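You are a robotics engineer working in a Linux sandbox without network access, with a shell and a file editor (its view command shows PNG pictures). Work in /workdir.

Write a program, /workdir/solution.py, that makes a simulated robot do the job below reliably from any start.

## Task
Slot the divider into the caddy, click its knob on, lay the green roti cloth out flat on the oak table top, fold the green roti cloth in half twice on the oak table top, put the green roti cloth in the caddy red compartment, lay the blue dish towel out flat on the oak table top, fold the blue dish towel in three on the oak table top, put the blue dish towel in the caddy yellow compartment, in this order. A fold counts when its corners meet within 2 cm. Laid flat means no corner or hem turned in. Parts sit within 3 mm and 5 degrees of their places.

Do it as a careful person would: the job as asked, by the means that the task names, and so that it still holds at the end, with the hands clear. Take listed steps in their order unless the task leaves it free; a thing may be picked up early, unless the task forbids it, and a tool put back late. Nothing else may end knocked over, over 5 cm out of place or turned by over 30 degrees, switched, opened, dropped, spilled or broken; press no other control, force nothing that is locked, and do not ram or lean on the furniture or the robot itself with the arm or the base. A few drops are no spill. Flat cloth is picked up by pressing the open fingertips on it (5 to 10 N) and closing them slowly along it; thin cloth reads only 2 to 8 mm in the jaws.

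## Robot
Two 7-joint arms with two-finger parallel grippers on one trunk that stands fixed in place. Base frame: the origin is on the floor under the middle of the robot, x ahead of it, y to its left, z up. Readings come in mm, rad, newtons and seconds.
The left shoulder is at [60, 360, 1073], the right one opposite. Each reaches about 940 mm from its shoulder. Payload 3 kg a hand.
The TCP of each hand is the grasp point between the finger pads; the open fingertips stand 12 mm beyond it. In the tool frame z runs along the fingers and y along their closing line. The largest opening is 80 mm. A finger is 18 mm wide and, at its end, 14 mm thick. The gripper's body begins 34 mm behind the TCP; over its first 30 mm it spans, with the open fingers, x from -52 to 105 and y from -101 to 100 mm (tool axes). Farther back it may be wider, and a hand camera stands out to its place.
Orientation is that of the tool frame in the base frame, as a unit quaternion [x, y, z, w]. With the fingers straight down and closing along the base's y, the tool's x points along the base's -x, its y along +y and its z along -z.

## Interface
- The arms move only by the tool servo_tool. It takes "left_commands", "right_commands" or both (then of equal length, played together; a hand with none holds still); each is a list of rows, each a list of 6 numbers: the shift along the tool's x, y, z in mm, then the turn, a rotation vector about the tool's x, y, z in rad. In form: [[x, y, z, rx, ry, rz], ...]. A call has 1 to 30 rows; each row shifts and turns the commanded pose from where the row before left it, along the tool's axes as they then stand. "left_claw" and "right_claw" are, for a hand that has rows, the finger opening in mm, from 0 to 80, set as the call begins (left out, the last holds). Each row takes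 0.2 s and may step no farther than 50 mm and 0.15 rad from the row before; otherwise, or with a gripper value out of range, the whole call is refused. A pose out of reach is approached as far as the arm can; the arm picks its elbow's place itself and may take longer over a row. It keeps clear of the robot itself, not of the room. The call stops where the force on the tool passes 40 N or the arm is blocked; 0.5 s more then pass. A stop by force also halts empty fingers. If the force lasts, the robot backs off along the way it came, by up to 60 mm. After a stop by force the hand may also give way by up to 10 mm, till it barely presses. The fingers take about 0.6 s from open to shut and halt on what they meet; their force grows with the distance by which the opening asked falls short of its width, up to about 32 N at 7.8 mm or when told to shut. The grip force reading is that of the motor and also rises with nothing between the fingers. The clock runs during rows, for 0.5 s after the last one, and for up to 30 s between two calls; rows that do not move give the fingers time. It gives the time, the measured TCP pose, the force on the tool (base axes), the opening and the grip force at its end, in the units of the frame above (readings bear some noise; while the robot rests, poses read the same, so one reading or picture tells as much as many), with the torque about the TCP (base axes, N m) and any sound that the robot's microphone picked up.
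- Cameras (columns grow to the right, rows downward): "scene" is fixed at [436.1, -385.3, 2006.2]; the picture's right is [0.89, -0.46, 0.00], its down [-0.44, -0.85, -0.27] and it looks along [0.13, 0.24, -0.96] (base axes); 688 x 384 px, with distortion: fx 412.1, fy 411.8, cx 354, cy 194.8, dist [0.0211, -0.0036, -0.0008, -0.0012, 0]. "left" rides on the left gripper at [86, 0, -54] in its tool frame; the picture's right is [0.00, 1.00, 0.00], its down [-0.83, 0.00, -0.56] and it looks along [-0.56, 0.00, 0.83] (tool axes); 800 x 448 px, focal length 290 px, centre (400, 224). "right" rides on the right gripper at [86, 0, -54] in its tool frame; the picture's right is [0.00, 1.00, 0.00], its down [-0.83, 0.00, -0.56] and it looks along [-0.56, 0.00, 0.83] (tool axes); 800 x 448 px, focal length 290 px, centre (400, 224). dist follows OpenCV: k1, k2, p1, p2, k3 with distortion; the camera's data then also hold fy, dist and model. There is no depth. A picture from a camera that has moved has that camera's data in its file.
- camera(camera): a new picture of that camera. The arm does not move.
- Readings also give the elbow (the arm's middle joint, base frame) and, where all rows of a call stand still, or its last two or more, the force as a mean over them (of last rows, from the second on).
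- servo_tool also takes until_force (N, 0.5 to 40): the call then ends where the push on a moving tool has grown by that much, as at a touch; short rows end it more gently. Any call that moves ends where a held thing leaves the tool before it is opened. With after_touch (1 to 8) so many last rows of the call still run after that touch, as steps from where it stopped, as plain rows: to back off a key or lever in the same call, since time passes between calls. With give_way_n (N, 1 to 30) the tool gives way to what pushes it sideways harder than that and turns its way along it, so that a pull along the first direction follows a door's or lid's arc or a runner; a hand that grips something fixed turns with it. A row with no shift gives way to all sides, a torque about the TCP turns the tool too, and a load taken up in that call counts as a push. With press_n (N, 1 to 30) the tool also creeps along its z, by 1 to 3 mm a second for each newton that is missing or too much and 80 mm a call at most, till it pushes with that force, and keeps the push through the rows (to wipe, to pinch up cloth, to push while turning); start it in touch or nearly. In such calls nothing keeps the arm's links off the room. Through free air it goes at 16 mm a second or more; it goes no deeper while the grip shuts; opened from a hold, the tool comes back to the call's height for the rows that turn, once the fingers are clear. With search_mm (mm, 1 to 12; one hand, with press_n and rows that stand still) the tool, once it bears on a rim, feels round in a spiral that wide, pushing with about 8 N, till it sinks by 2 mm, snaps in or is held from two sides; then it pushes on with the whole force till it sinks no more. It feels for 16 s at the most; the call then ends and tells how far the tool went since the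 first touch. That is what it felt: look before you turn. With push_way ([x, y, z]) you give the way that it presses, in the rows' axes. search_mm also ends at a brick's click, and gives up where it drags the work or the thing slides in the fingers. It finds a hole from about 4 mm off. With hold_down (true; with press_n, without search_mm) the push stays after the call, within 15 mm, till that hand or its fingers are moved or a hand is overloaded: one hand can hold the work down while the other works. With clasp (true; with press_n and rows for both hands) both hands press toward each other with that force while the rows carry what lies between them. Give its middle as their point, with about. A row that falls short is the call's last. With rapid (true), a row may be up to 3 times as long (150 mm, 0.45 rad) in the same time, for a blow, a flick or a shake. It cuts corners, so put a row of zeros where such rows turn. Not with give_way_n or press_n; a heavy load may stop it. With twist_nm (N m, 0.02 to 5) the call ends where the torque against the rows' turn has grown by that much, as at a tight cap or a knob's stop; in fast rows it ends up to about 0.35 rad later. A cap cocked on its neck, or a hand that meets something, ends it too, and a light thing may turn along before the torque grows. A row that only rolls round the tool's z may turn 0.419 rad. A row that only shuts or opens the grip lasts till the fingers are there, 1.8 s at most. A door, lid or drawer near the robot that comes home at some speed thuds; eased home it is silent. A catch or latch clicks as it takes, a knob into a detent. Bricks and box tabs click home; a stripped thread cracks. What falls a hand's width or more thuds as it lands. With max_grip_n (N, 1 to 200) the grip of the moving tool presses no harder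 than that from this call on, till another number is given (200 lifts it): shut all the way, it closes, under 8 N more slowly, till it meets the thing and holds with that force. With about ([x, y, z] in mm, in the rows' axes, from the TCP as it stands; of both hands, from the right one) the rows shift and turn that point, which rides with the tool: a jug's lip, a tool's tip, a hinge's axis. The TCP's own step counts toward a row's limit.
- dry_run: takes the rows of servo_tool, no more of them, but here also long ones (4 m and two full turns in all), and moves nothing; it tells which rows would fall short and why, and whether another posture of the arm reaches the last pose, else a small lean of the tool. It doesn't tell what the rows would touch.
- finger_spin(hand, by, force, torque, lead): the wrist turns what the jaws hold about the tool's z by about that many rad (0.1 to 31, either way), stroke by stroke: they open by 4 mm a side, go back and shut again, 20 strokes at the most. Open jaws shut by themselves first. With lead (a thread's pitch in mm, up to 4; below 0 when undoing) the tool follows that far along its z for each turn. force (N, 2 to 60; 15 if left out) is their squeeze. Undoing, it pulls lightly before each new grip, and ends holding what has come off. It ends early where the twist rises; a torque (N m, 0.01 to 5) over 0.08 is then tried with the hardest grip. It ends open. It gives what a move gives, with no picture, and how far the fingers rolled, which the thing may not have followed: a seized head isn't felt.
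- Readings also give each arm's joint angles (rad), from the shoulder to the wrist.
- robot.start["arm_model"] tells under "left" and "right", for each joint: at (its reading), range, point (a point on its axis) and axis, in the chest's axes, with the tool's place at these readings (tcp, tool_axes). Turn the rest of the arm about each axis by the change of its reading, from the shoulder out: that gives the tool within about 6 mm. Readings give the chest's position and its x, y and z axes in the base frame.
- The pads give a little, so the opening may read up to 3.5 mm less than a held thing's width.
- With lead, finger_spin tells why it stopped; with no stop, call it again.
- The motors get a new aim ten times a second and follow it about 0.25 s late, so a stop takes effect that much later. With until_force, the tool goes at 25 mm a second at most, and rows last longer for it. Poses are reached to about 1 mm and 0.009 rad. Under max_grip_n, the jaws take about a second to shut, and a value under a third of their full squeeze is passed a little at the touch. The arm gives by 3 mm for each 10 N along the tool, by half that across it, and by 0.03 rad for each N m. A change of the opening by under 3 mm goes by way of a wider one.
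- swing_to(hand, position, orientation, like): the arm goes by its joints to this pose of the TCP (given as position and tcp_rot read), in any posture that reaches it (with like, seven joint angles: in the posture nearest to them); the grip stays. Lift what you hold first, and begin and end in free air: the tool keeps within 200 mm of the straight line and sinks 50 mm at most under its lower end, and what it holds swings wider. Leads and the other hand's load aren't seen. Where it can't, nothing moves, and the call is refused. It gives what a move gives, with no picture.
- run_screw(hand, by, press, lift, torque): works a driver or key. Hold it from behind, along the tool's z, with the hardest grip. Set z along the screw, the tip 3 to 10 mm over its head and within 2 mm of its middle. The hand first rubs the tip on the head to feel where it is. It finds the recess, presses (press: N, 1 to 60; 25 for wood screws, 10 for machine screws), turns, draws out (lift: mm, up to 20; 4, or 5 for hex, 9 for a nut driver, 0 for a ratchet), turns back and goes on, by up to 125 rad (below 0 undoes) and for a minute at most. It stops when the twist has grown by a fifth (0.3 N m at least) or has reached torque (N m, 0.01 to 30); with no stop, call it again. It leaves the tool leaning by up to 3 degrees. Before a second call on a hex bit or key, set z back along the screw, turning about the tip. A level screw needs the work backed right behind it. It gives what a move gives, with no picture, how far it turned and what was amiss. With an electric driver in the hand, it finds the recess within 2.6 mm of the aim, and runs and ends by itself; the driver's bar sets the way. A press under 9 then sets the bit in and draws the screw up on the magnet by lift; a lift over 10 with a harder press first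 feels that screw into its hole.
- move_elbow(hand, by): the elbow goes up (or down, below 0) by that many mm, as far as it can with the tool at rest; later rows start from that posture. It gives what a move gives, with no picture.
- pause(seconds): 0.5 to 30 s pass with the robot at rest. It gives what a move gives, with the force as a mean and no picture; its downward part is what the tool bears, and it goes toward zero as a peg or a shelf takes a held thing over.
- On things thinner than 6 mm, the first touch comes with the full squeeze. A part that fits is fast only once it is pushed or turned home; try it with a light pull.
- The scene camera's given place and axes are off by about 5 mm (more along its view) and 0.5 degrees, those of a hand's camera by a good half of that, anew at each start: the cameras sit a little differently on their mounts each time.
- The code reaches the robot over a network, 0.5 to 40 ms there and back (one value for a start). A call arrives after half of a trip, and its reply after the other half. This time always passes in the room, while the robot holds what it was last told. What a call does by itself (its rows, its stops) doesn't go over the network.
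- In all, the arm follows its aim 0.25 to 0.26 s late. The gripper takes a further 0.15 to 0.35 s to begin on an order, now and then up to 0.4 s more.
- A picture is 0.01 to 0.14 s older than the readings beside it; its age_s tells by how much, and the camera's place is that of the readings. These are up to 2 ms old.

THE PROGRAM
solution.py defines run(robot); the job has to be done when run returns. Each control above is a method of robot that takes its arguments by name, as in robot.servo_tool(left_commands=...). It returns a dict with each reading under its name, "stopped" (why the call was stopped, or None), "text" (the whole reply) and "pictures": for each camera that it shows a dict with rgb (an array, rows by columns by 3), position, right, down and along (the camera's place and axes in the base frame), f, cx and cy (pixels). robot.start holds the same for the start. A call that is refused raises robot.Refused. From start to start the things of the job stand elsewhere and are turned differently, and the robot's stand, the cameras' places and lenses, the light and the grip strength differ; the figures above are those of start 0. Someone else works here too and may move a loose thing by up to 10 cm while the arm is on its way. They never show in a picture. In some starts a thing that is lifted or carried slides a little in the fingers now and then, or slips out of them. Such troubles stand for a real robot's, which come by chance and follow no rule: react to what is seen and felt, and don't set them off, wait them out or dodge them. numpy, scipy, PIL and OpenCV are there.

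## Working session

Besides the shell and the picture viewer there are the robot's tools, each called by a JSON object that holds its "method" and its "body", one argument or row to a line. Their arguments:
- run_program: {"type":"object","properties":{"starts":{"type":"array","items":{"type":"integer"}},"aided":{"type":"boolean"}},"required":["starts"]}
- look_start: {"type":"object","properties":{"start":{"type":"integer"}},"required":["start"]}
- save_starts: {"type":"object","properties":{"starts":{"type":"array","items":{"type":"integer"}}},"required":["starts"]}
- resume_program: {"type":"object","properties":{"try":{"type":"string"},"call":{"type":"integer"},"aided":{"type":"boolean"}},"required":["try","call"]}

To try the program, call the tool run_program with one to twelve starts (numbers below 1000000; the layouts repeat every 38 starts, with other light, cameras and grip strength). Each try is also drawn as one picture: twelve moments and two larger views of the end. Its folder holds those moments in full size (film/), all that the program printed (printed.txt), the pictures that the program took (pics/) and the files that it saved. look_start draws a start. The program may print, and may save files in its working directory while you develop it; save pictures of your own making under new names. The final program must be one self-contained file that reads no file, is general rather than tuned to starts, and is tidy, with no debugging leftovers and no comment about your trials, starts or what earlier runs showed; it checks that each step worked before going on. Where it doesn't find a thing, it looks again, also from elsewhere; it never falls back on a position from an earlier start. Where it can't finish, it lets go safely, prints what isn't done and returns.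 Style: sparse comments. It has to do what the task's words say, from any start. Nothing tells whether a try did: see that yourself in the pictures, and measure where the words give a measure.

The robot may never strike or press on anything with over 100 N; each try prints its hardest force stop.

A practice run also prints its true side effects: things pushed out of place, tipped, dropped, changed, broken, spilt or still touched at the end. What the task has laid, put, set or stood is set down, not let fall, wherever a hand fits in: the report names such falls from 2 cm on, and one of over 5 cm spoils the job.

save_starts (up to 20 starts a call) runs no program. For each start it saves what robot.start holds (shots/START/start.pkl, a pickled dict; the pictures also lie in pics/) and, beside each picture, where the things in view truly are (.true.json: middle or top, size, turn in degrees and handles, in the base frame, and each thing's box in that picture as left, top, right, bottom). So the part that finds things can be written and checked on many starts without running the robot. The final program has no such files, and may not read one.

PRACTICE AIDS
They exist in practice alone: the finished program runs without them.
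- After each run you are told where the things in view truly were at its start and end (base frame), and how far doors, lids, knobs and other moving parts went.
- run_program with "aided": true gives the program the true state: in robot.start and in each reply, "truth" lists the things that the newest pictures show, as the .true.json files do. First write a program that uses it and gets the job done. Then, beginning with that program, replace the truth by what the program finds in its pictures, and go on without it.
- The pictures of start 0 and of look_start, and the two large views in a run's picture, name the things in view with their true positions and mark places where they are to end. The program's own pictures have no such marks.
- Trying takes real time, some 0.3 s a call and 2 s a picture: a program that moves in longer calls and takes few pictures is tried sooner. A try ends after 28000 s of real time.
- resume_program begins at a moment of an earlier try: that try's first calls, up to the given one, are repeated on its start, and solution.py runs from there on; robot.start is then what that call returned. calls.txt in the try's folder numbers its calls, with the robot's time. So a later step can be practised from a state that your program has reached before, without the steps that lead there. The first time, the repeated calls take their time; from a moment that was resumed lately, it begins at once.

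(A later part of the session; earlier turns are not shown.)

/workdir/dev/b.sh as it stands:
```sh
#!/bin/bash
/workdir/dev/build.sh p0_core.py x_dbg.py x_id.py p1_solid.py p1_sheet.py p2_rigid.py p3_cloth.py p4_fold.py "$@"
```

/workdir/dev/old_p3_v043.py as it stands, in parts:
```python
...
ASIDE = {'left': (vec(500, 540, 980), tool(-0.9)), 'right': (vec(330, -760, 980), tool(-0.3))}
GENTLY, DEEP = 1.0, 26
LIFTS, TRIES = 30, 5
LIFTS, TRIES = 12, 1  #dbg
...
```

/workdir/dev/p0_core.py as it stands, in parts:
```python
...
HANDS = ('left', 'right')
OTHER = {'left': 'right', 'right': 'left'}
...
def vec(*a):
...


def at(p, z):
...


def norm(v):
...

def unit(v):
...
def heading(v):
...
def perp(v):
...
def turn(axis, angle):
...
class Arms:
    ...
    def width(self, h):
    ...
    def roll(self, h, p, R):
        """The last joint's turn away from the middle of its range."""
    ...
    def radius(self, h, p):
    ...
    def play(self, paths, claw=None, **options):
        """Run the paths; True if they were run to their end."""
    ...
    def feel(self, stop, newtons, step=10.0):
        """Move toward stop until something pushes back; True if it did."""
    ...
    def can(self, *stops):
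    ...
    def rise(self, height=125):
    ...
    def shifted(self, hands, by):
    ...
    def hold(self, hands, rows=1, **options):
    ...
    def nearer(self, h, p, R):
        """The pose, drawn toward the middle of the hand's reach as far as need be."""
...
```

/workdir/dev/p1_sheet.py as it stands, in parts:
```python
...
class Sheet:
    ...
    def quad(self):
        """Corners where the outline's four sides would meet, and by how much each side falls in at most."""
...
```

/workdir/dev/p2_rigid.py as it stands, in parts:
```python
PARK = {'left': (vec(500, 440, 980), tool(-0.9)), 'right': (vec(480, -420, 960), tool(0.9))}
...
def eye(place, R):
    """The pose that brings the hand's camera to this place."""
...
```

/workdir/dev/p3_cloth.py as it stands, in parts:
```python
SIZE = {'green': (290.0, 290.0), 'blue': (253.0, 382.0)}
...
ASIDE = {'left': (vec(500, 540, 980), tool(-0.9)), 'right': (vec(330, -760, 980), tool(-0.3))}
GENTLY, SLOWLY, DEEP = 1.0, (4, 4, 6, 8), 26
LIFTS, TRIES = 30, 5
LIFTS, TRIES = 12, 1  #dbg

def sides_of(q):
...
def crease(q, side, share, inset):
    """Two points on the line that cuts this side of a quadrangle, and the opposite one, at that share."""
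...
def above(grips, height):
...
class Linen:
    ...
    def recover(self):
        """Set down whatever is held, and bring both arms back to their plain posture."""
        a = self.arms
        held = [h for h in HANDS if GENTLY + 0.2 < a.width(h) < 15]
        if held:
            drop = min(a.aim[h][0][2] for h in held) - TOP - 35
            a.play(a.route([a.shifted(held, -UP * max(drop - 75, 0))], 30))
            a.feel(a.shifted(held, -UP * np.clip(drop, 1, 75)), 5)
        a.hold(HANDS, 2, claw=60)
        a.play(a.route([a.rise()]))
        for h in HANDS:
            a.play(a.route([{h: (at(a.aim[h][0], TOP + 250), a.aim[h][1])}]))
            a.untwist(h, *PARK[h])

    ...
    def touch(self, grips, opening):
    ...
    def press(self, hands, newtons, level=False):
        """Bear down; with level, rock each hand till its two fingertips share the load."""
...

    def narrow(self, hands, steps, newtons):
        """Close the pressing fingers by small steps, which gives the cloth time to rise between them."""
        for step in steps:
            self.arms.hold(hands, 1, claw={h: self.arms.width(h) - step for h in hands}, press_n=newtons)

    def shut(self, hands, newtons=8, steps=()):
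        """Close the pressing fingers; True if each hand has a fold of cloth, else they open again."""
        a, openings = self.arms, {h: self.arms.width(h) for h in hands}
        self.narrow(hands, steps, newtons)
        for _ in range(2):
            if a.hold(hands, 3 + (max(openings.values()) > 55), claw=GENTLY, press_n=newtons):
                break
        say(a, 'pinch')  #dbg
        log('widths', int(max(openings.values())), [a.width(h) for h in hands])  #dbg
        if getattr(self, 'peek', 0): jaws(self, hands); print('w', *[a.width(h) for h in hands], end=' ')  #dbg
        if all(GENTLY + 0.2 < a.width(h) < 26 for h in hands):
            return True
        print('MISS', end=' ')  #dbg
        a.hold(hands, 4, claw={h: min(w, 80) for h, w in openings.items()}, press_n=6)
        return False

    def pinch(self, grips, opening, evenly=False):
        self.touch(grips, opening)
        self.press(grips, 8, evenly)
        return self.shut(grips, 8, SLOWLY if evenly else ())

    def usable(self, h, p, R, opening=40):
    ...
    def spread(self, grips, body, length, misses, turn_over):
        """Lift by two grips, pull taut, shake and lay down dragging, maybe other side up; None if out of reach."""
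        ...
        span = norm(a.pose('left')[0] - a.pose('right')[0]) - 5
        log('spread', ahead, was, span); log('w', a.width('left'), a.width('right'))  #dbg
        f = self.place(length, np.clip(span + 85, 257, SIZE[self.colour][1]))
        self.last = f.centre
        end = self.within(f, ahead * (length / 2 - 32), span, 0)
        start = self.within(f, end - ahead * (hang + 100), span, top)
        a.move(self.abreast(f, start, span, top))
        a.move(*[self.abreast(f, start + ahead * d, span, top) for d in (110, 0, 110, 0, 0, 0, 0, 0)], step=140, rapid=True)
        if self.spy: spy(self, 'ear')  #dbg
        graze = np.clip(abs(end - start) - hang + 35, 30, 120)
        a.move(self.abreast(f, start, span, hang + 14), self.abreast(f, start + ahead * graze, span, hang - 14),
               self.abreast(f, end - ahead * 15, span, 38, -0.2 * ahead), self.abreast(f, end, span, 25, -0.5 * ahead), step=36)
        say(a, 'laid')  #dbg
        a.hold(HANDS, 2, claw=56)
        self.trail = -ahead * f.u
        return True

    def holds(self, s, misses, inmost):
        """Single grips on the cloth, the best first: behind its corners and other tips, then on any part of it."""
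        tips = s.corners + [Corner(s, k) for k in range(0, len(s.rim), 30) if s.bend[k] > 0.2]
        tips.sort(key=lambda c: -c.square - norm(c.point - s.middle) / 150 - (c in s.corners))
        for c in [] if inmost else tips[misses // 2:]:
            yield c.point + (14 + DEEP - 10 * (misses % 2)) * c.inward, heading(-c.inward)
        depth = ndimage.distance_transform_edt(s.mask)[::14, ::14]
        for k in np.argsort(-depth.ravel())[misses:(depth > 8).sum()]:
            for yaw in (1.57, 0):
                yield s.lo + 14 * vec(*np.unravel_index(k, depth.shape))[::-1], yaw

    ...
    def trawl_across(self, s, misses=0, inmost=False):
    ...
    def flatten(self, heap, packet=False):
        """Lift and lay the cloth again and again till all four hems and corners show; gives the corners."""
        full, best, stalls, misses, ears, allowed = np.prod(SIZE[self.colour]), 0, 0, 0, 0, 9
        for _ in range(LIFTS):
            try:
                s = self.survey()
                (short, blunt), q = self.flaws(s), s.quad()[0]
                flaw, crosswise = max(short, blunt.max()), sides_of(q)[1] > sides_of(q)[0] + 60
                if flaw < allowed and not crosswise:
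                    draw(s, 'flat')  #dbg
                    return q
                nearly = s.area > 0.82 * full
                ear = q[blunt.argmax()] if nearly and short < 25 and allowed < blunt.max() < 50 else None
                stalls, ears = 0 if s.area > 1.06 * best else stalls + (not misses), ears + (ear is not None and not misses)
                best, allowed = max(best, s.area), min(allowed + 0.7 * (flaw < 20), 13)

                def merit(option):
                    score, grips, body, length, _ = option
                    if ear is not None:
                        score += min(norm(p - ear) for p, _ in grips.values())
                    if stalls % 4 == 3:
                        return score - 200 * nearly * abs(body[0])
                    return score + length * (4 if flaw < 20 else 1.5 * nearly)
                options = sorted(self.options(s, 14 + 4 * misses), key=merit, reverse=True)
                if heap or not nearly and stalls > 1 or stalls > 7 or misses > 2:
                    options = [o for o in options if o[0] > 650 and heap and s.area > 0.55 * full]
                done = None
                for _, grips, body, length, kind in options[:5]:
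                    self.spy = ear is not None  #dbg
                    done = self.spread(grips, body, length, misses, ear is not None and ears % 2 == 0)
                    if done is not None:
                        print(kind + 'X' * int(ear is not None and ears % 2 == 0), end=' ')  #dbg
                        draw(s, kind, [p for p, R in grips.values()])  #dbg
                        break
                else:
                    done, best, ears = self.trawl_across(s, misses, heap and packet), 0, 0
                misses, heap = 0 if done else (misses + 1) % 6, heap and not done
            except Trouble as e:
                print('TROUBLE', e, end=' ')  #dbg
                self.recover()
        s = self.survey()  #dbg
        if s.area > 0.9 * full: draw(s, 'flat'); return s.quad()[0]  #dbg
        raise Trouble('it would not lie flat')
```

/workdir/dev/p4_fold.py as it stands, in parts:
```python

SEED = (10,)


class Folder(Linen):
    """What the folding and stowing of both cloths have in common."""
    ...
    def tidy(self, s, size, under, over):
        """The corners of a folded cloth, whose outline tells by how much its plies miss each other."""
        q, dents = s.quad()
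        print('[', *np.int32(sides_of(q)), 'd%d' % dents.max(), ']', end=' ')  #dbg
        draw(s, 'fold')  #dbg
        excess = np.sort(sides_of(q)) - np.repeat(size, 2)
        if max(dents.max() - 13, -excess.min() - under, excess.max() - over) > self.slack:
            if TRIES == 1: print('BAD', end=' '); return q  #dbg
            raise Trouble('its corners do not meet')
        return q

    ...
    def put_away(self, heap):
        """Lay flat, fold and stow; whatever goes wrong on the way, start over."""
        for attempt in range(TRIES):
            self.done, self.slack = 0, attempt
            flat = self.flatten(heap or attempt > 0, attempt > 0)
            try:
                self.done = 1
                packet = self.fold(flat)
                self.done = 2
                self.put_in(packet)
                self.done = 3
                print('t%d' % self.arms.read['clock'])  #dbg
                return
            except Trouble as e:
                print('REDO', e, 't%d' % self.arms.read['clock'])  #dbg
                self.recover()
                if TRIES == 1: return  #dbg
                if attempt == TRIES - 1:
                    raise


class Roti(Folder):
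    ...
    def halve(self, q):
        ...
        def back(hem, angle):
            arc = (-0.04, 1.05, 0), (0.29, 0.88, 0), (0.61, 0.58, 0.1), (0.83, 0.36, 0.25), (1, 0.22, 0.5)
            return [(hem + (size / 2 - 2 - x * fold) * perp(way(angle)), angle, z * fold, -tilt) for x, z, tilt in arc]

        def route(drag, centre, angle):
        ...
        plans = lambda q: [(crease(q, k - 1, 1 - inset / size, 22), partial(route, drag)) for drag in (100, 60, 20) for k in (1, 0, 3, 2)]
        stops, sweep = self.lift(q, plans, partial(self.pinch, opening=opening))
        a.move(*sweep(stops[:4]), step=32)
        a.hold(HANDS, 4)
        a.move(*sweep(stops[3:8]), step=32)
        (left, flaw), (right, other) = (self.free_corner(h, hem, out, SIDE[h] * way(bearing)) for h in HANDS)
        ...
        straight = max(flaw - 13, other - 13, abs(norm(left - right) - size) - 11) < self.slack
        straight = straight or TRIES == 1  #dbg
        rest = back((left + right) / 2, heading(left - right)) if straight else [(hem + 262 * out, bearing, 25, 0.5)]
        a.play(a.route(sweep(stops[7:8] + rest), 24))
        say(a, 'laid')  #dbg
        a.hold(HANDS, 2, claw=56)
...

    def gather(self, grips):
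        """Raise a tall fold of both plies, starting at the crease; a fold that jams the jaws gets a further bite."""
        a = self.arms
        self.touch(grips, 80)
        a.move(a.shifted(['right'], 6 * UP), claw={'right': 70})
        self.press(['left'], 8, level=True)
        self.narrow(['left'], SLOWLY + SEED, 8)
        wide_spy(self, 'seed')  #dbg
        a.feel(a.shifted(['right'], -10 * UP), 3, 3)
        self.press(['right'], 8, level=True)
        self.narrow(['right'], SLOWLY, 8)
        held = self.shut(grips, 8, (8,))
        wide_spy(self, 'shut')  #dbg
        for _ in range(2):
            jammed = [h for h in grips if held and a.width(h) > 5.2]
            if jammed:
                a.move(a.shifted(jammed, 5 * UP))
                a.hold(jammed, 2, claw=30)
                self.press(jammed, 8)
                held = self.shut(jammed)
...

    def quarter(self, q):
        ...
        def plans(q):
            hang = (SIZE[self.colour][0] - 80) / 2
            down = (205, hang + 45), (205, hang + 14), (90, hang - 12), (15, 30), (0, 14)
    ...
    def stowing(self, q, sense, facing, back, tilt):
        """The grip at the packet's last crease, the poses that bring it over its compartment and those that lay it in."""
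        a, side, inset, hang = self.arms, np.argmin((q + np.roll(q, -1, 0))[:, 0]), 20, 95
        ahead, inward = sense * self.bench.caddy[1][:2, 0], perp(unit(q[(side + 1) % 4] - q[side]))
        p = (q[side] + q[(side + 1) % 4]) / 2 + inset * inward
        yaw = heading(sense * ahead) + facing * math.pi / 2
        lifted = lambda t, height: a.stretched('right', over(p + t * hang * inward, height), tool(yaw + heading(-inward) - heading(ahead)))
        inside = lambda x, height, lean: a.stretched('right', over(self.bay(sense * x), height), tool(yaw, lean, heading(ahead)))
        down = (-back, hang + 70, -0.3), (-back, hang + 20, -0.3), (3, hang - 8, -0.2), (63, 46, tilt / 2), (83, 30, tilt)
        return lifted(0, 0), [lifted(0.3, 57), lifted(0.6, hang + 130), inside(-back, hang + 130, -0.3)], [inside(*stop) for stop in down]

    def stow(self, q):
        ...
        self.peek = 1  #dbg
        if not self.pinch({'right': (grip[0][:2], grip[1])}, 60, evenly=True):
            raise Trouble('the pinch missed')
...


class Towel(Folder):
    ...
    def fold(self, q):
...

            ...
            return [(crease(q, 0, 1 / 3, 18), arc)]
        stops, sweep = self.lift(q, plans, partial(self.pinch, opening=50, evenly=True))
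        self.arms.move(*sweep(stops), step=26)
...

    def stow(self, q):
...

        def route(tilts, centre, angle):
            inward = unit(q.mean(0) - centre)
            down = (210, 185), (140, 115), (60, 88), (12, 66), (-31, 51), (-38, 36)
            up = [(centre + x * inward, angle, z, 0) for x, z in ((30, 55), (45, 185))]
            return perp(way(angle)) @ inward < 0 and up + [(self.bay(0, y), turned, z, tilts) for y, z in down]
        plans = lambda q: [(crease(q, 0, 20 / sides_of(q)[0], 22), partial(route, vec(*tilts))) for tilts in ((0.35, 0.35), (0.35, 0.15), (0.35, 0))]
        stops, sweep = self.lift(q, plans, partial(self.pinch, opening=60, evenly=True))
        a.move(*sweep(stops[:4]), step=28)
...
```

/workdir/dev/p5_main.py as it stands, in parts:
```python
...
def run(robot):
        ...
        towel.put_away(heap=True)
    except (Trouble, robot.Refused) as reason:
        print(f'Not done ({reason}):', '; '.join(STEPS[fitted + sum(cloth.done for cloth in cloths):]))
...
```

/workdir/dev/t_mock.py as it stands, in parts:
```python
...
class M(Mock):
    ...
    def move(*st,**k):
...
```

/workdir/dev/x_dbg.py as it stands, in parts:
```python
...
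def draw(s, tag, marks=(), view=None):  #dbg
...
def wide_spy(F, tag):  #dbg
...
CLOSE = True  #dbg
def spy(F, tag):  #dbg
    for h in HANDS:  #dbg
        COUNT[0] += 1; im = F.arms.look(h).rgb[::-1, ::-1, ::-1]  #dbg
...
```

View /workdir/view/a.png

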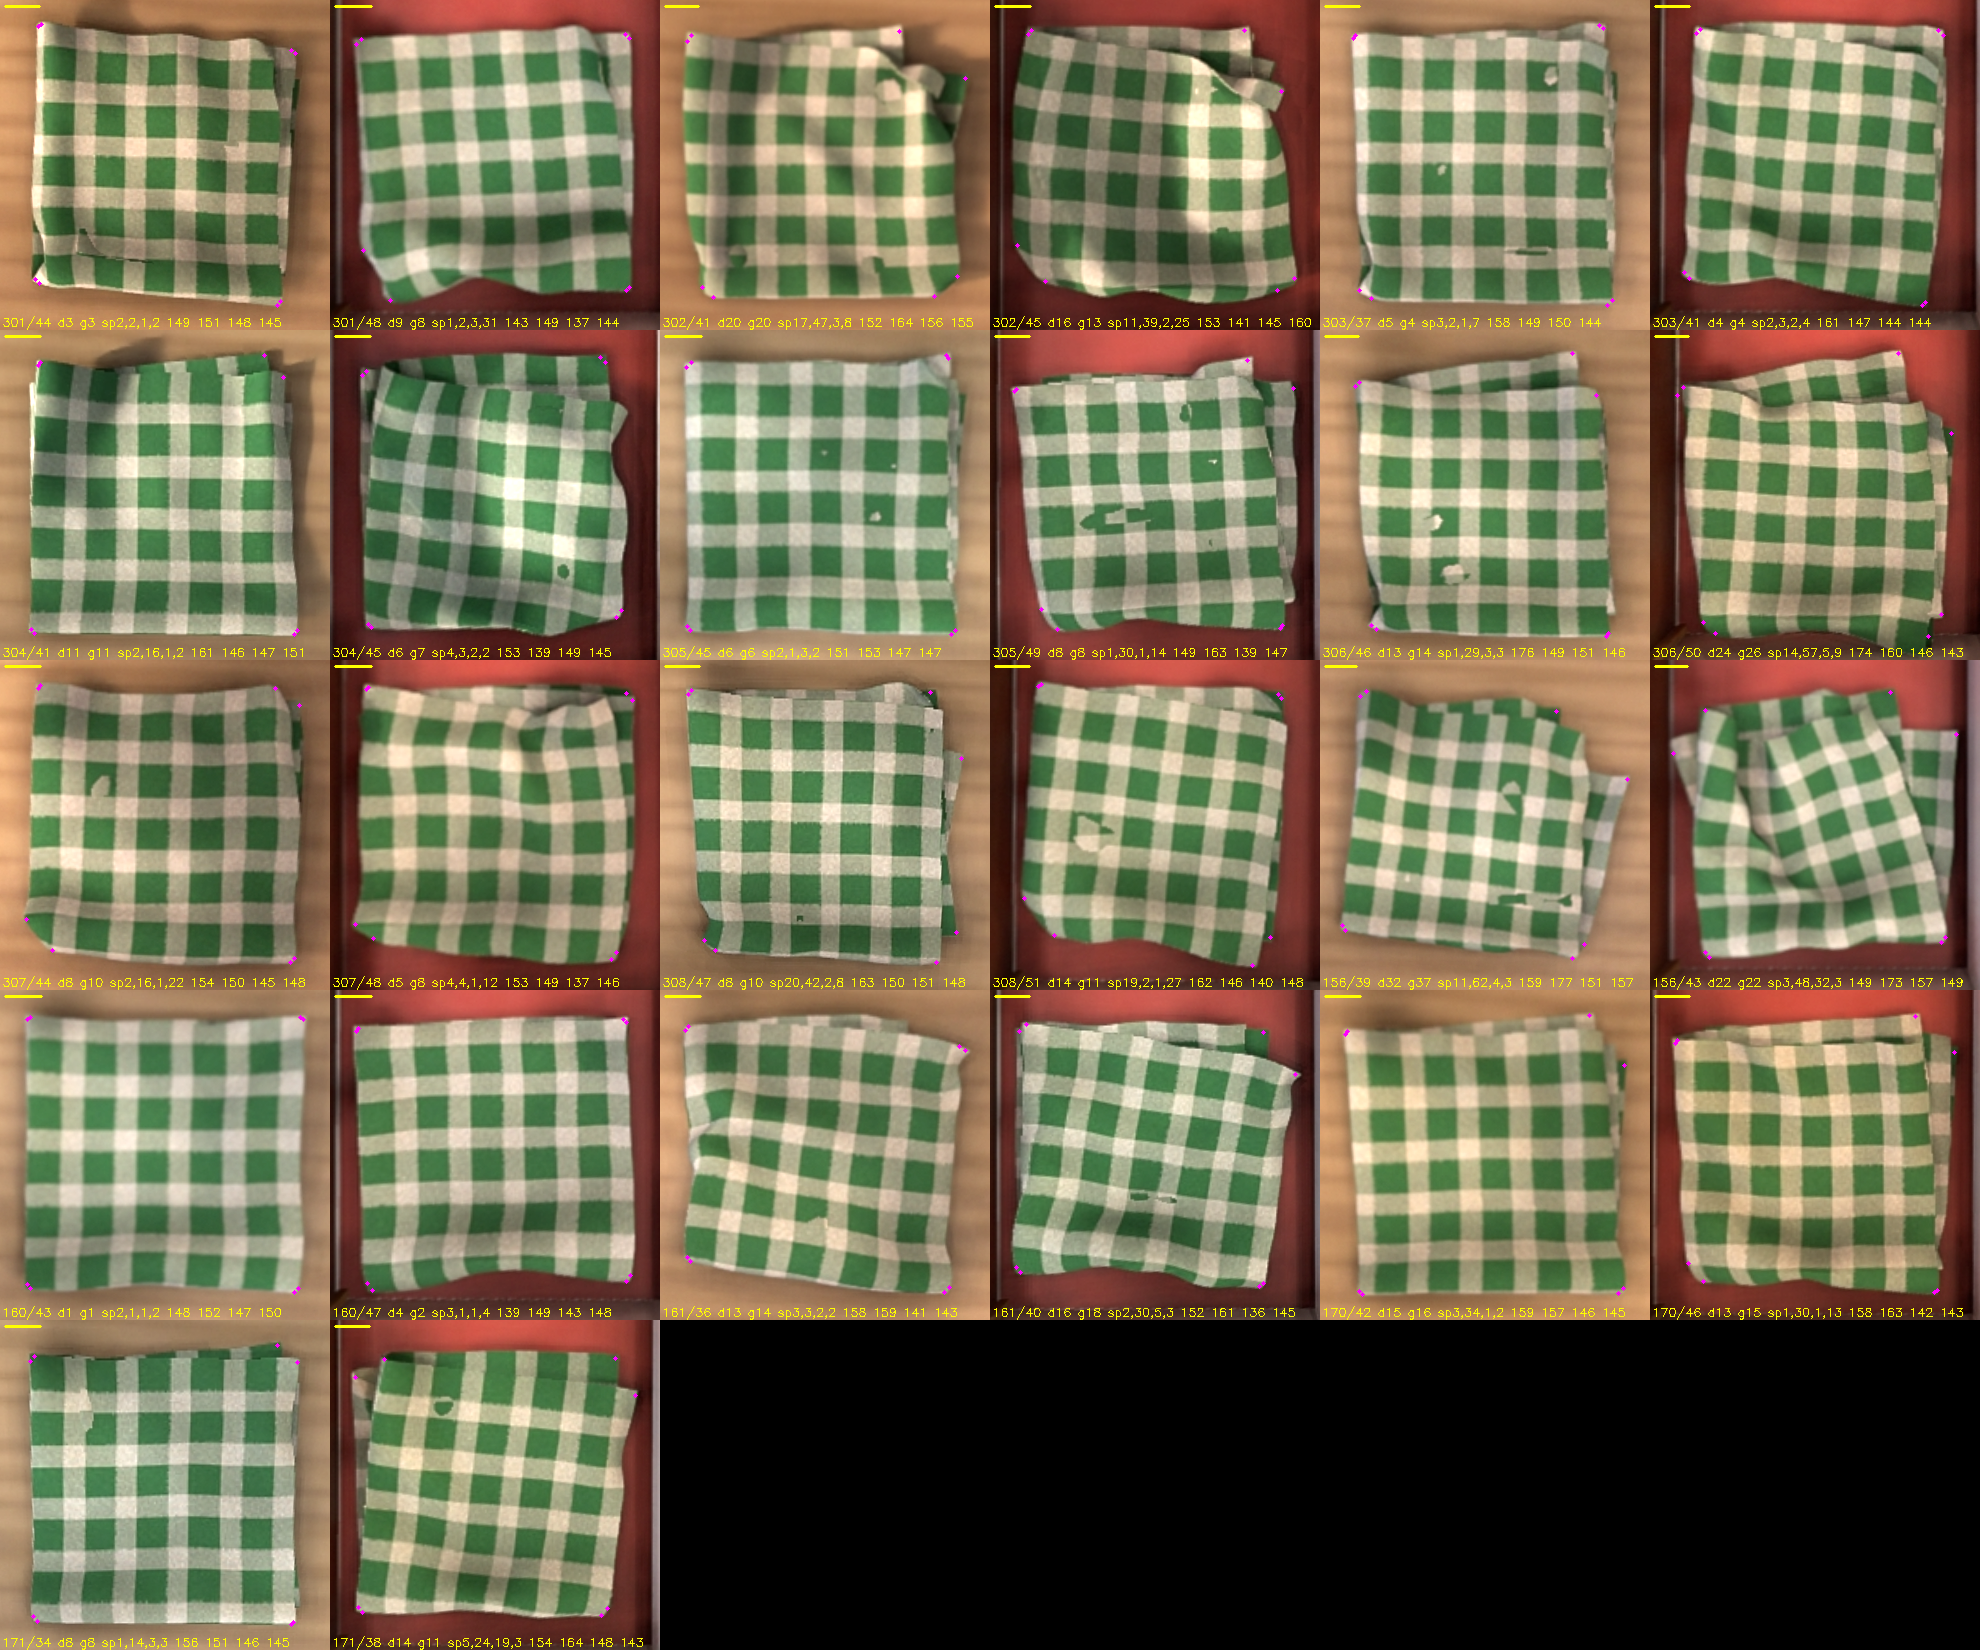

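```bash
cd /workdir/dev; for k in 3 4; do cp p${k}_*.py old_p${k}_v044.py; done; cp p1_sheet.py old_p1s_v044.py; python - <<'E'
import re
def sub(f,a,b):
    s=open(f).read(); assert s.count(a)==1,(f,a,s.count(a)); open(f,'w').write(s.replace(a,b))
s=open('p1_sheet.py').read()
s+='''
    def stagger(self, corner):
        """How far apart the tips of several plies show round this corner of the outline."""
        hull, tips = np.sort(cv2.convexHull(np.float32(self.rim), returnPoints=False).ravel()), []
        for i, j in zip(hull, np.roll(hull, -1)):
            part = np.roll(self.rim, -i, 0)[:(j - i) % len(self.rim) + 1]
            ends = part[[0, -1]]
            if np.linalg.norm(ends - corner, axis=1).max() < 55 and ((part - ends[0]) @ perp(unit(ends[1] - ends[0]))).max() > 3:
                tips += list(ends)
        return max([norm(a - b) for a in tips for b in tips], default=0.0)
'''
open('p1_sheet.py','w').write(s)
f='p3_cloth.py'
sub(f,'''LIFTS, TRIES = 30, 5
LIFTS, TRIES = 12, 1  #dbg''','''LIFTS, TRIES = 30, 6
LIFTS, TRIES, CAP = 16, 2, 1050  #dbg
class Capped(Exception): pass  #dbg''')
sub(f,'''        a = self.arms
        a.move(a.rise(), {h: a.nearer(h, *eye(''','''        a = self.arms
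        if a.read['clock'] > CAP and height > 400: raise Capped  #dbg
        a.move(a.rise(), {h: a.nearer(h, *eye(''')
sub(f,'''    def narrow(self, hands, steps, newtons):
        """Close the pressing fingers by small steps, which gives the cloth time to rise between them."""
        for step in steps:
            self.arms.hold(hands, 1, claw={h: self.arms.width(h) - step for h in hands}, press_n=newtons)

    def shut(self, hands, newtons=8, steps=()):
        """Close the pressing fingers; True if each hand has a fold of cloth, else they open again."""
        a, openings = self.arms, {h: self.arms.width(h) for h in hands}
        self.narrow(hands, steps, newtons)
        for _ in range(2):
            if a.hold(hands, 3 + (max(openings.values()) > 55), claw=GENTLY, press_n=newtons):
                break
''','''    def narrow(self, hands, steps, still=(0, 0)):
        """Close the pressing fingers by small steps, so that the cloth rises; the finger toward `still` stays put."""
        a, openings = self.arms, {h: self.arms.width(h) for h in hands}
        for step, closed in zip(steps, np.cumsum(steps)):
            a.play(a.route([a.shifted(hands, at(still, 0) * step / 2)]), claw={h: openings[h] - closed for h in hands}, press_n=8)

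    def shut(self, hands, steps=(), still=(0, 0)):
        """Close the pressing fingers; True if each hand has a fold of cloth, else they open again."""
        a, openings = self.arms, {h: self.arms.width(h) for h in hands}
        self.narrow(hands, steps, still)
        for _ in range(2):
            if a.hold(hands, 3, claw=GENTLY, press_n=8):
                break
''')
sub(f,'''    def pinch(self, grips, opening, evenly=False):
        self.touch(grips, opening)
        self.press(grips, 8, evenly)
        return self.shut(grips, 8, SLOWLY if evenly else ())
''','''    def pinch(self, grips, opening, steps=(), still=(0, 0)):
        self.touch(grips, opening)
        self.press(grips, 8, level=bool(steps))
        return self.shut(grips, steps, still)
''')
sub(f,'''    def holds(self, s, misses, inmost):''','''    def brush(self, q, k, gap):
        """Pin the cloth behind a turned-up corner with one finger and brush it open with the other; False if out of reach."""
        a, out = self.arms, -unit(unit(q[k - 1] - q[k]) + unit(q[k - 3] - q[k]))
        pin, openings = q[k] - (2 * gap + 18) * out, np.linspace(3, min(2 * gap + 14, 80), 6)
        heel = lambda R, opening: turn(at(perp(out), 0), -1.3 / (opening + 21)) @ R
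        for h, side in itertools.product(sorted(HANDS, key=lambda h: abs(a.radius(h, pin) - 570)), (1, -1)):
            grip = self.grip(h, pin + out * openings[-1] / 2, heading(out) + side * math.pi / 2)
            start = grip and {h: (pin, heel(grip[1], 3))}
            if grip and self.usable(h, *start[h]) and a.can({OTHER[h]: PARK[OTHER[h]]}, above(start, 110), above(start, 0), above({h: grip}, 0)):
                break
        else:
            return False
        a.move(a.rise(), {OTHER[h]: PARK['right'] if h == 'left' else ASIDE['left']})
        self.touch(start, 3)
        self.press([h], 7)
        spy(self, 'brush', [h])  #dbg
        for opening in openings[1:]:
            a.play({h: [(at(pin + out * opening / 2, a.aim[h][0][2]), heel(grip[1], opening))]}, claw=opening, press_n=7)
        spy(self, 'brush', [h])  #dbg
        a.play({h: [(a.aim[h][0], turn(at(perp(out), 0), 0.01) @ grip[1])] * 4}, press_n=7)
        return True

    def holds(self, s, misses, inmost):''')
sub(f,"full, best, stalls, misses, ears, allowed = np.prod(SIZE[self.colour]), 0, 0, 0, 0, 9","full, best, stalls, misses, brushed, allowed = np.prod(SIZE[self.colour]), 0, 0, 0, 0, 9")
sub(f,'''                stalls, ears = 0 if s.area > 1.06 * best else stalls + (not misses), ears + (ear is not None and not misses)
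                best, allowed = max(best, s.area), min(allowed + 0.7 * (flaw < 20), 13)
''','''                if ear is not None and blunt.max() < 34 and blunt.sum() < brushed - 4 and self.brush(q, blunt.argmax(), blunt.max()):
                    draw(s, 'brush'); print('BRUSH', end=' ')  #dbg
                    brushed = blunt.sum()
                    continue
                stalls, brushed = 0 if s.area > 1.06 * best else stalls + (not misses), 0 if ear is None else math.inf
                best, allowed = max(best, s.area), min(allowed + 0.6 * (flaw < 20), 13)
''')
sub(f,'''                    self.spy = ear is not None  #dbg
                    done = self.spread(grips, body, length, misses, ear is not None and ears % 2 == 0)''','''                    done = self.spread(grips, body, length, misses, turn_over=ear is not None)''')
sub(f,"'X' * int(ear is not None and ears % 2 == 0)","'X' * int(ear is not None)")
sub(f,"done, best, ears = self.trawl_across(s, misses, heap and packet), 0, 0","done, best = self.trawl_across(s, misses, heap and packet), 0")
sub(f,"        if self.spy: spy(self, 'ear')  #dbg\n","")
sub(f,"GENTLY, SLOWLY, DEEP = 1.0, (4, 4, 6, 8), 26","GENTLY, DEEP = 1.0, 26\nSLOWLY = (4, 4, 6, 8, 10, 10, 10)")
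sub(f,"if s.area > 0.9 * full: draw(s, 'flat'); return s.quad()[0]  #dbg","if s.area > 0.93 * full and sides_of(s.quad()[0])[1] < sides_of(s.quad()[0])[0] + 60: draw(s, 'flat'); return s.quad()[0]  #dbg")
f='p4_fold.py'
sub(f,"SEED = (10,)\n\n\n","")
sub(f,'''        print('[', *np.int32(sides_of(q)), 'd%d' % dents.max(), ']', end=' ')  #dbg
        draw(s, 'fold')  #dbg
        excess = np.sort(sides_of(q)) - np.repeat(size, 2)
        if max(dents.max() - 13, -excess.min() - under, excess.max() - over) > self.slack:
            if TRIES == 1: print('BAD', end=' '); return q  #dbg
''','''        print('[', *np.int32(sides_of(q)), 'd%d' % dents.max(), 's%d' % max(map(s.stagger, q)), ']', end=' ')  #dbg
        draw(s, 'fold')  #dbg
        excess = np.sort(sides_of(q)) - np.repeat(size, 2)
        if max(max(map(s.stagger, q)) / 2 - 11, dents.max() - 15, -excess.min() - under, excess.max() - over) > self.slack:
            if self.slack == TRIES - 1: print('BAD', end=' '); return q  #dbg
''')
sub(f,"                if TRIES == 1: return  #dbg\n","")
sub(f,"straight = straight or TRIES == 1  #dbg","straight = straight or self.slack == TRIES - 1  #dbg")
sub(f,"(size / 2 - 2 - x * fold)","(size / 2 - 2 - x * (fold + 5))")
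s=open(f).read(); i=s.index('    def gather(self'); j=s.index('        for _ in range(2):\n            jammed')
s=s[:i]+'''    def gather(self, grips):
        """Raise a ridge of both plies, working from the crease toward the open edge, then pinch it at both ends."""
        a, along = self.arms, unit(grips['right'][0] - grips['left'][0])
        hover = lambda shift, height: above({h: (p + shift * along, R) for h, (p, R) in grips.items()}, height)
        a.move(a.rise(), hover(0, 110), hover(0, 60), claw={'left': 64, 'right': 66})
        for shift, onward in ((0, 55), (55, 0)):
            a.move(hover(shift, 34), {'left': hover(shift, 20)['left']})
            a.feel({'left': hover(shift, 5)['left']}, 5)
            self.press(['left'], 8, level=True)
            self.narrow(['left'], SLOWLY[:4])
            a.move({'left': hover(shift, 34)['left']})
            a.move(hover(onward, 34), claw={'left': 60})
        a.move(hover(0, 20))
        wide_spy(self, 'seed')  #dbg
        a.feel(hover(0, 5), 5)
        self.press(grips, 8, level=True)
        held = self.shut(grips, SLOWLY[:5])
        wide_spy(self, 'shut')  #dbg
'''+s[j:]
open(f,'w').write(s)
sub(f,"hang = (SIZE[self.colour][0] - 80) / 2","hang = (SIZE[self.colour][0] - 82) / 2")
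sub(f,'''        """The grip at the packet's last crease, the poses that bring it over its compartment and those that lay it in."""
        a, side, inset, hang = self.arms, np.argmin((q + np.roll(q, -1, 0))[:, 0]), 20, 95
        ahead, inward = sense * self.bench.caddy[1][:2, 0], perp(unit(q[(side + 1) % 4] - q[side]))
        p = (q[side] + q[(side + 1) % 4]) / 2 + inset * inward
''','''        """The grip at the packet's last crease, the poses that bring it over its compartment and those that lay it in."""
        a, hang = self.arms, 95
        ahead, inward = sense * self.bench.caddy[1][:2, 0], perp(unit(q[0] - q[3]))
        p = (q[0] + q[3]) / 2 + 21 * inward
''')
sub(f,"(3, hang - 8, -0.2), (63, 46, tilt / 2), (83, 30, tilt)","(-5, hang - 8, -0.2), (53, 46, tilt / 2), (73, 30, tilt)")
sub(f,"[lifted(0.3, 57), lifted(0.6, hang + 130),","[lifted(0.55, 57), lifted(0.85, hang + 130),")
sub(f,"(grip[0][:2], grip[1])}, 60, evenly=True):","(grip[0][:2], grip[1])}, 60, SLOWLY, perp(unit(q[0] - q[3]))):")
sub(f,"partial(self.pinch, opening=50, evenly=True)","partial(self.pinch, opening=50, steps=SLOWLY[:4])")
sub(f,"down = (210, 185), (140, 115), (60, 88), (12, 66), (-31, 51), (-38, 36)","down = (210, 185), (140, 115), (60, 88), (18, 67), (-19, 52), (-26, 38)")
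sub(f,"((30, 55), (45, 185))]","((55, 55), (70, 185))]")
sub(f,"[(crease(q, 0, 20 / sides_of(q)[0], 22), partial(route, vec(*tilts))) for tilts in ((0.35, 0.35), (0.35, 0.15), (0.35, 0))]","[(crease(q, 0, 21 / sides_of(q)[0], sides_of(q)[3] / 2 - 104), partial(route, vec(*tilts)))\n                           for tilts in ((0.35, 0.35), (0.35, 0.15), (0.2, 0.15), (0.2, 0))]")
sub(f,"partial(self.pinch, opening=60, evenly=True))","partial(self.pinch, opening=60, steps=SLOWLY, still=unit(q[1] + q[2] - q[0] - q[3])))")
sub('x_dbg.py',"def spy(F, tag):  #dbg\n    for h in HANDS:","def spy(F, tag, hands=HANDS):  #dbg\n    for h in hands:")
sub('p5_main.py',"    except (Trouble, robot.Refused) as reason:","    except Capped: print('CAP')  #dbg\n    except (Trouble, robot.Refused) as reason:")
E
grep -n "evenly\|SEED\|shut(" p3_cloth.py p4_fold.py; cat b.sh build.sh; cat t_mock.py
```

```text
p3_cloth.py:128:    def shut(self, hands, steps=(), still=(0, 0)):
p3_cloth.py:147:        return self.shut(grips, steps, still)
p4_fold.py:169:        held = self.shut(grips, SLOWLY[:5])
p4_fold.py:177:                held = self.shut(jammed)
#!/bin/bash
/workdir/dev/build.sh p0_core.py x_dbg.py x_id.py p1_solid.py p1_sheet.py p2_rigid.py p3_cloth.py p4_fold.py "$@"
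#!/bin/bash
# usage: [FINAL=1] build.sh part...
cd /workdir/dev
if [ -n "$FINAL" ]; then cat "$@" | grep -v '#dbg$' > ../solution.py; else cat "$@" > ../solution.py; fi
python -m py_compile ../solution.py && wc -l ../solution.py
import sys, os, numpy as np, importlib.util, pickle, glob
sys.path.insert(0,'/workdir/dev')
from mock import Mock
os.makedirs('/tmp/mock',exist_ok=True); os.chdir('/tmp/mock')
spec=importlib.util.spec_from_file_location('sol','/workdir/solution.py'); m=importlib.util.module_from_spec(spec); spec.loader.exec_module(m)
class M(Mock):
    def camera(s, camera):
        p=np.array(s.r[camera+'_position']); R=m.Rot.from_quat(s.r[camera+'_tcp_rot']).as_matrix()
        rgb=np.full((448,800,3),(180,140,100),np.uint8)
        return {'pictures':{camera:dict(rgb=rgb,position=p+R@m.CAMERA_AT,right=R[:,1],down=R@[-.83,0,-.56],along=R@[-.56,0,.83],f=290,cx=400,cy=224)}}
for sid in (0,29,26,3,4):
    r=M(sid,[]); a=m.Arms(r); b=m.Bench(a)
    T={t['name']:t for t in r.start['truth']}
    c=np.array(T['linen caddy']['centre']); b.caddy=(m.at(c,m.TOP),np.eye(3)); b.table=c[:2]+[150,328]; b.holder=None
    G=m.Folder(b,'green')
    f=G.place(290,290); q=np.array([f.point(x,y) for x,y in((-145,-145),(145,-145),(145,145),(-145,145))])
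    G.pinch=lambda grips,o: (a.move(a.rise(),{h:(m.over(p,3),R) for h,(p,R) in grips.items()},claw=1), print({h:np.round(p) for h,(p,R) in grips.items()}), True)[-1]
    def measure(size,*k):
        u=G.out; v=m.perp(u); L=145 ; W=size[1]
        pts=np.array([G.last+x*L/2*u+y*W/2*v for x,y in((-1,-1),(1,-1),(1,1),(-1,1))])
        return np.array(sorted(pts,key=lambda p:m.heading(p-G.last)))
    G.measure=measure; G.free_corner=lambda h,hem,out,side:(hem+145*side,0)
    mv=a.move
    def move(*st,**k):
        mv(*st,**k); print('   ',len(st),{h:np.round(a.aim[h][0]).tolist() for h in m.HANDS}, [round(min([a.spare(h,*s[h]) for s in st if h in s] or [0])) for h in m.HANDS], [round(min([a.radius(h,s[h][0]) for s in st if h in s] or [0])) for h in m.HANDS])
    a.move=move
    print('==',sid,b.table,np.round(q).tolist()); print(G.quarter(G.halve(q)))
```

```bash
cd /workdir; ls; ls dev; wc -l dev/p*.py dev/x_dbg.py dev/x_id.py; cat dev/b.sh dev/build.sh
```

```text
__pycache__
dev
lab
pics
runs
shots
solution.py
start0
view
after.py
b.sh
build.sh
crop.py
fl.py
gv.py
lab.py
labfn.py
labm.sh
labv.py
lg.sh
lk.py
mock.py
mock2.py
mos.py
old_p1s_v044.py
old_p2_v039.py
old_p2_v043.py
old_p3_v039.py
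old_p3_v040.py
old_p3_v043.py
old_p3_v044.py
old_p3_v1.py
old_p3_v2.py
old_p3_v3.py
old_p4_v039.py
old_p4_v040.py
old_p4_v043.py
old_p4_v044.py
old_p4_v1.py
old_p4_v2.py
p0_core.py
p1_sheet.py
p1_solid.py
p2_rigid.py
p3_cloth.py
p4_fold.py
p5_main.py
seq.py
sol_040.py
summ.py
t_b3.py
t_blue.py
t_col.py
t_cor.py
t_ear.py
t_flat.py
t_gap.py
t_h2.py
t_half.py
t_land.py
t_lib.py
t_mock.py
t_mock2.py
t_mock3.py
t_mock4.py
t_opt.py
t_pk.py
t_q.py
t_quad.py
x1.py
x10.py
x11.py
x12.py
x13.py
x14.py
x15.py
x16.py
x2.py
x3.py
x4.py
x5.py
x6.py
x7.py
x8.py
x9.py
x_base.py
x_dbg.py
x_id.py
x_lab2.py
x_lab3.py
x_m.py
x_ops.py
x_pre.py
x_sheet.py
x_w.py
  280 dev/p0_core.py
  113 dev/p1_sheet.py
  198 dev/p1_solid.py
  324 dev/p2_rigid.py
  420 dev/p3_cloth.py
  273 dev/p4_fold.py
   34 dev/p5_main.py
   83 dev/x_dbg.py
    8 dev/x_id.py
 1733 total
#!/bin/bash
/workdir/dev/build.sh p0_core.py x_dbg.py x_id.py p1_solid.py p1_sheet.py p2_rigid.py p3_cloth.py p4_fold.py "$@"
#!/bin/bash
# usage: [FINAL=1] build.sh part...
cd /workdir/dev
if [ -n "$FINAL" ]; then cat "$@" | grep -v '#dbg$' > ../solution.py; else cat "$@" > ../solution.py; fi
python -m py_compile ../solution.py && wc -l ../solution.py
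```

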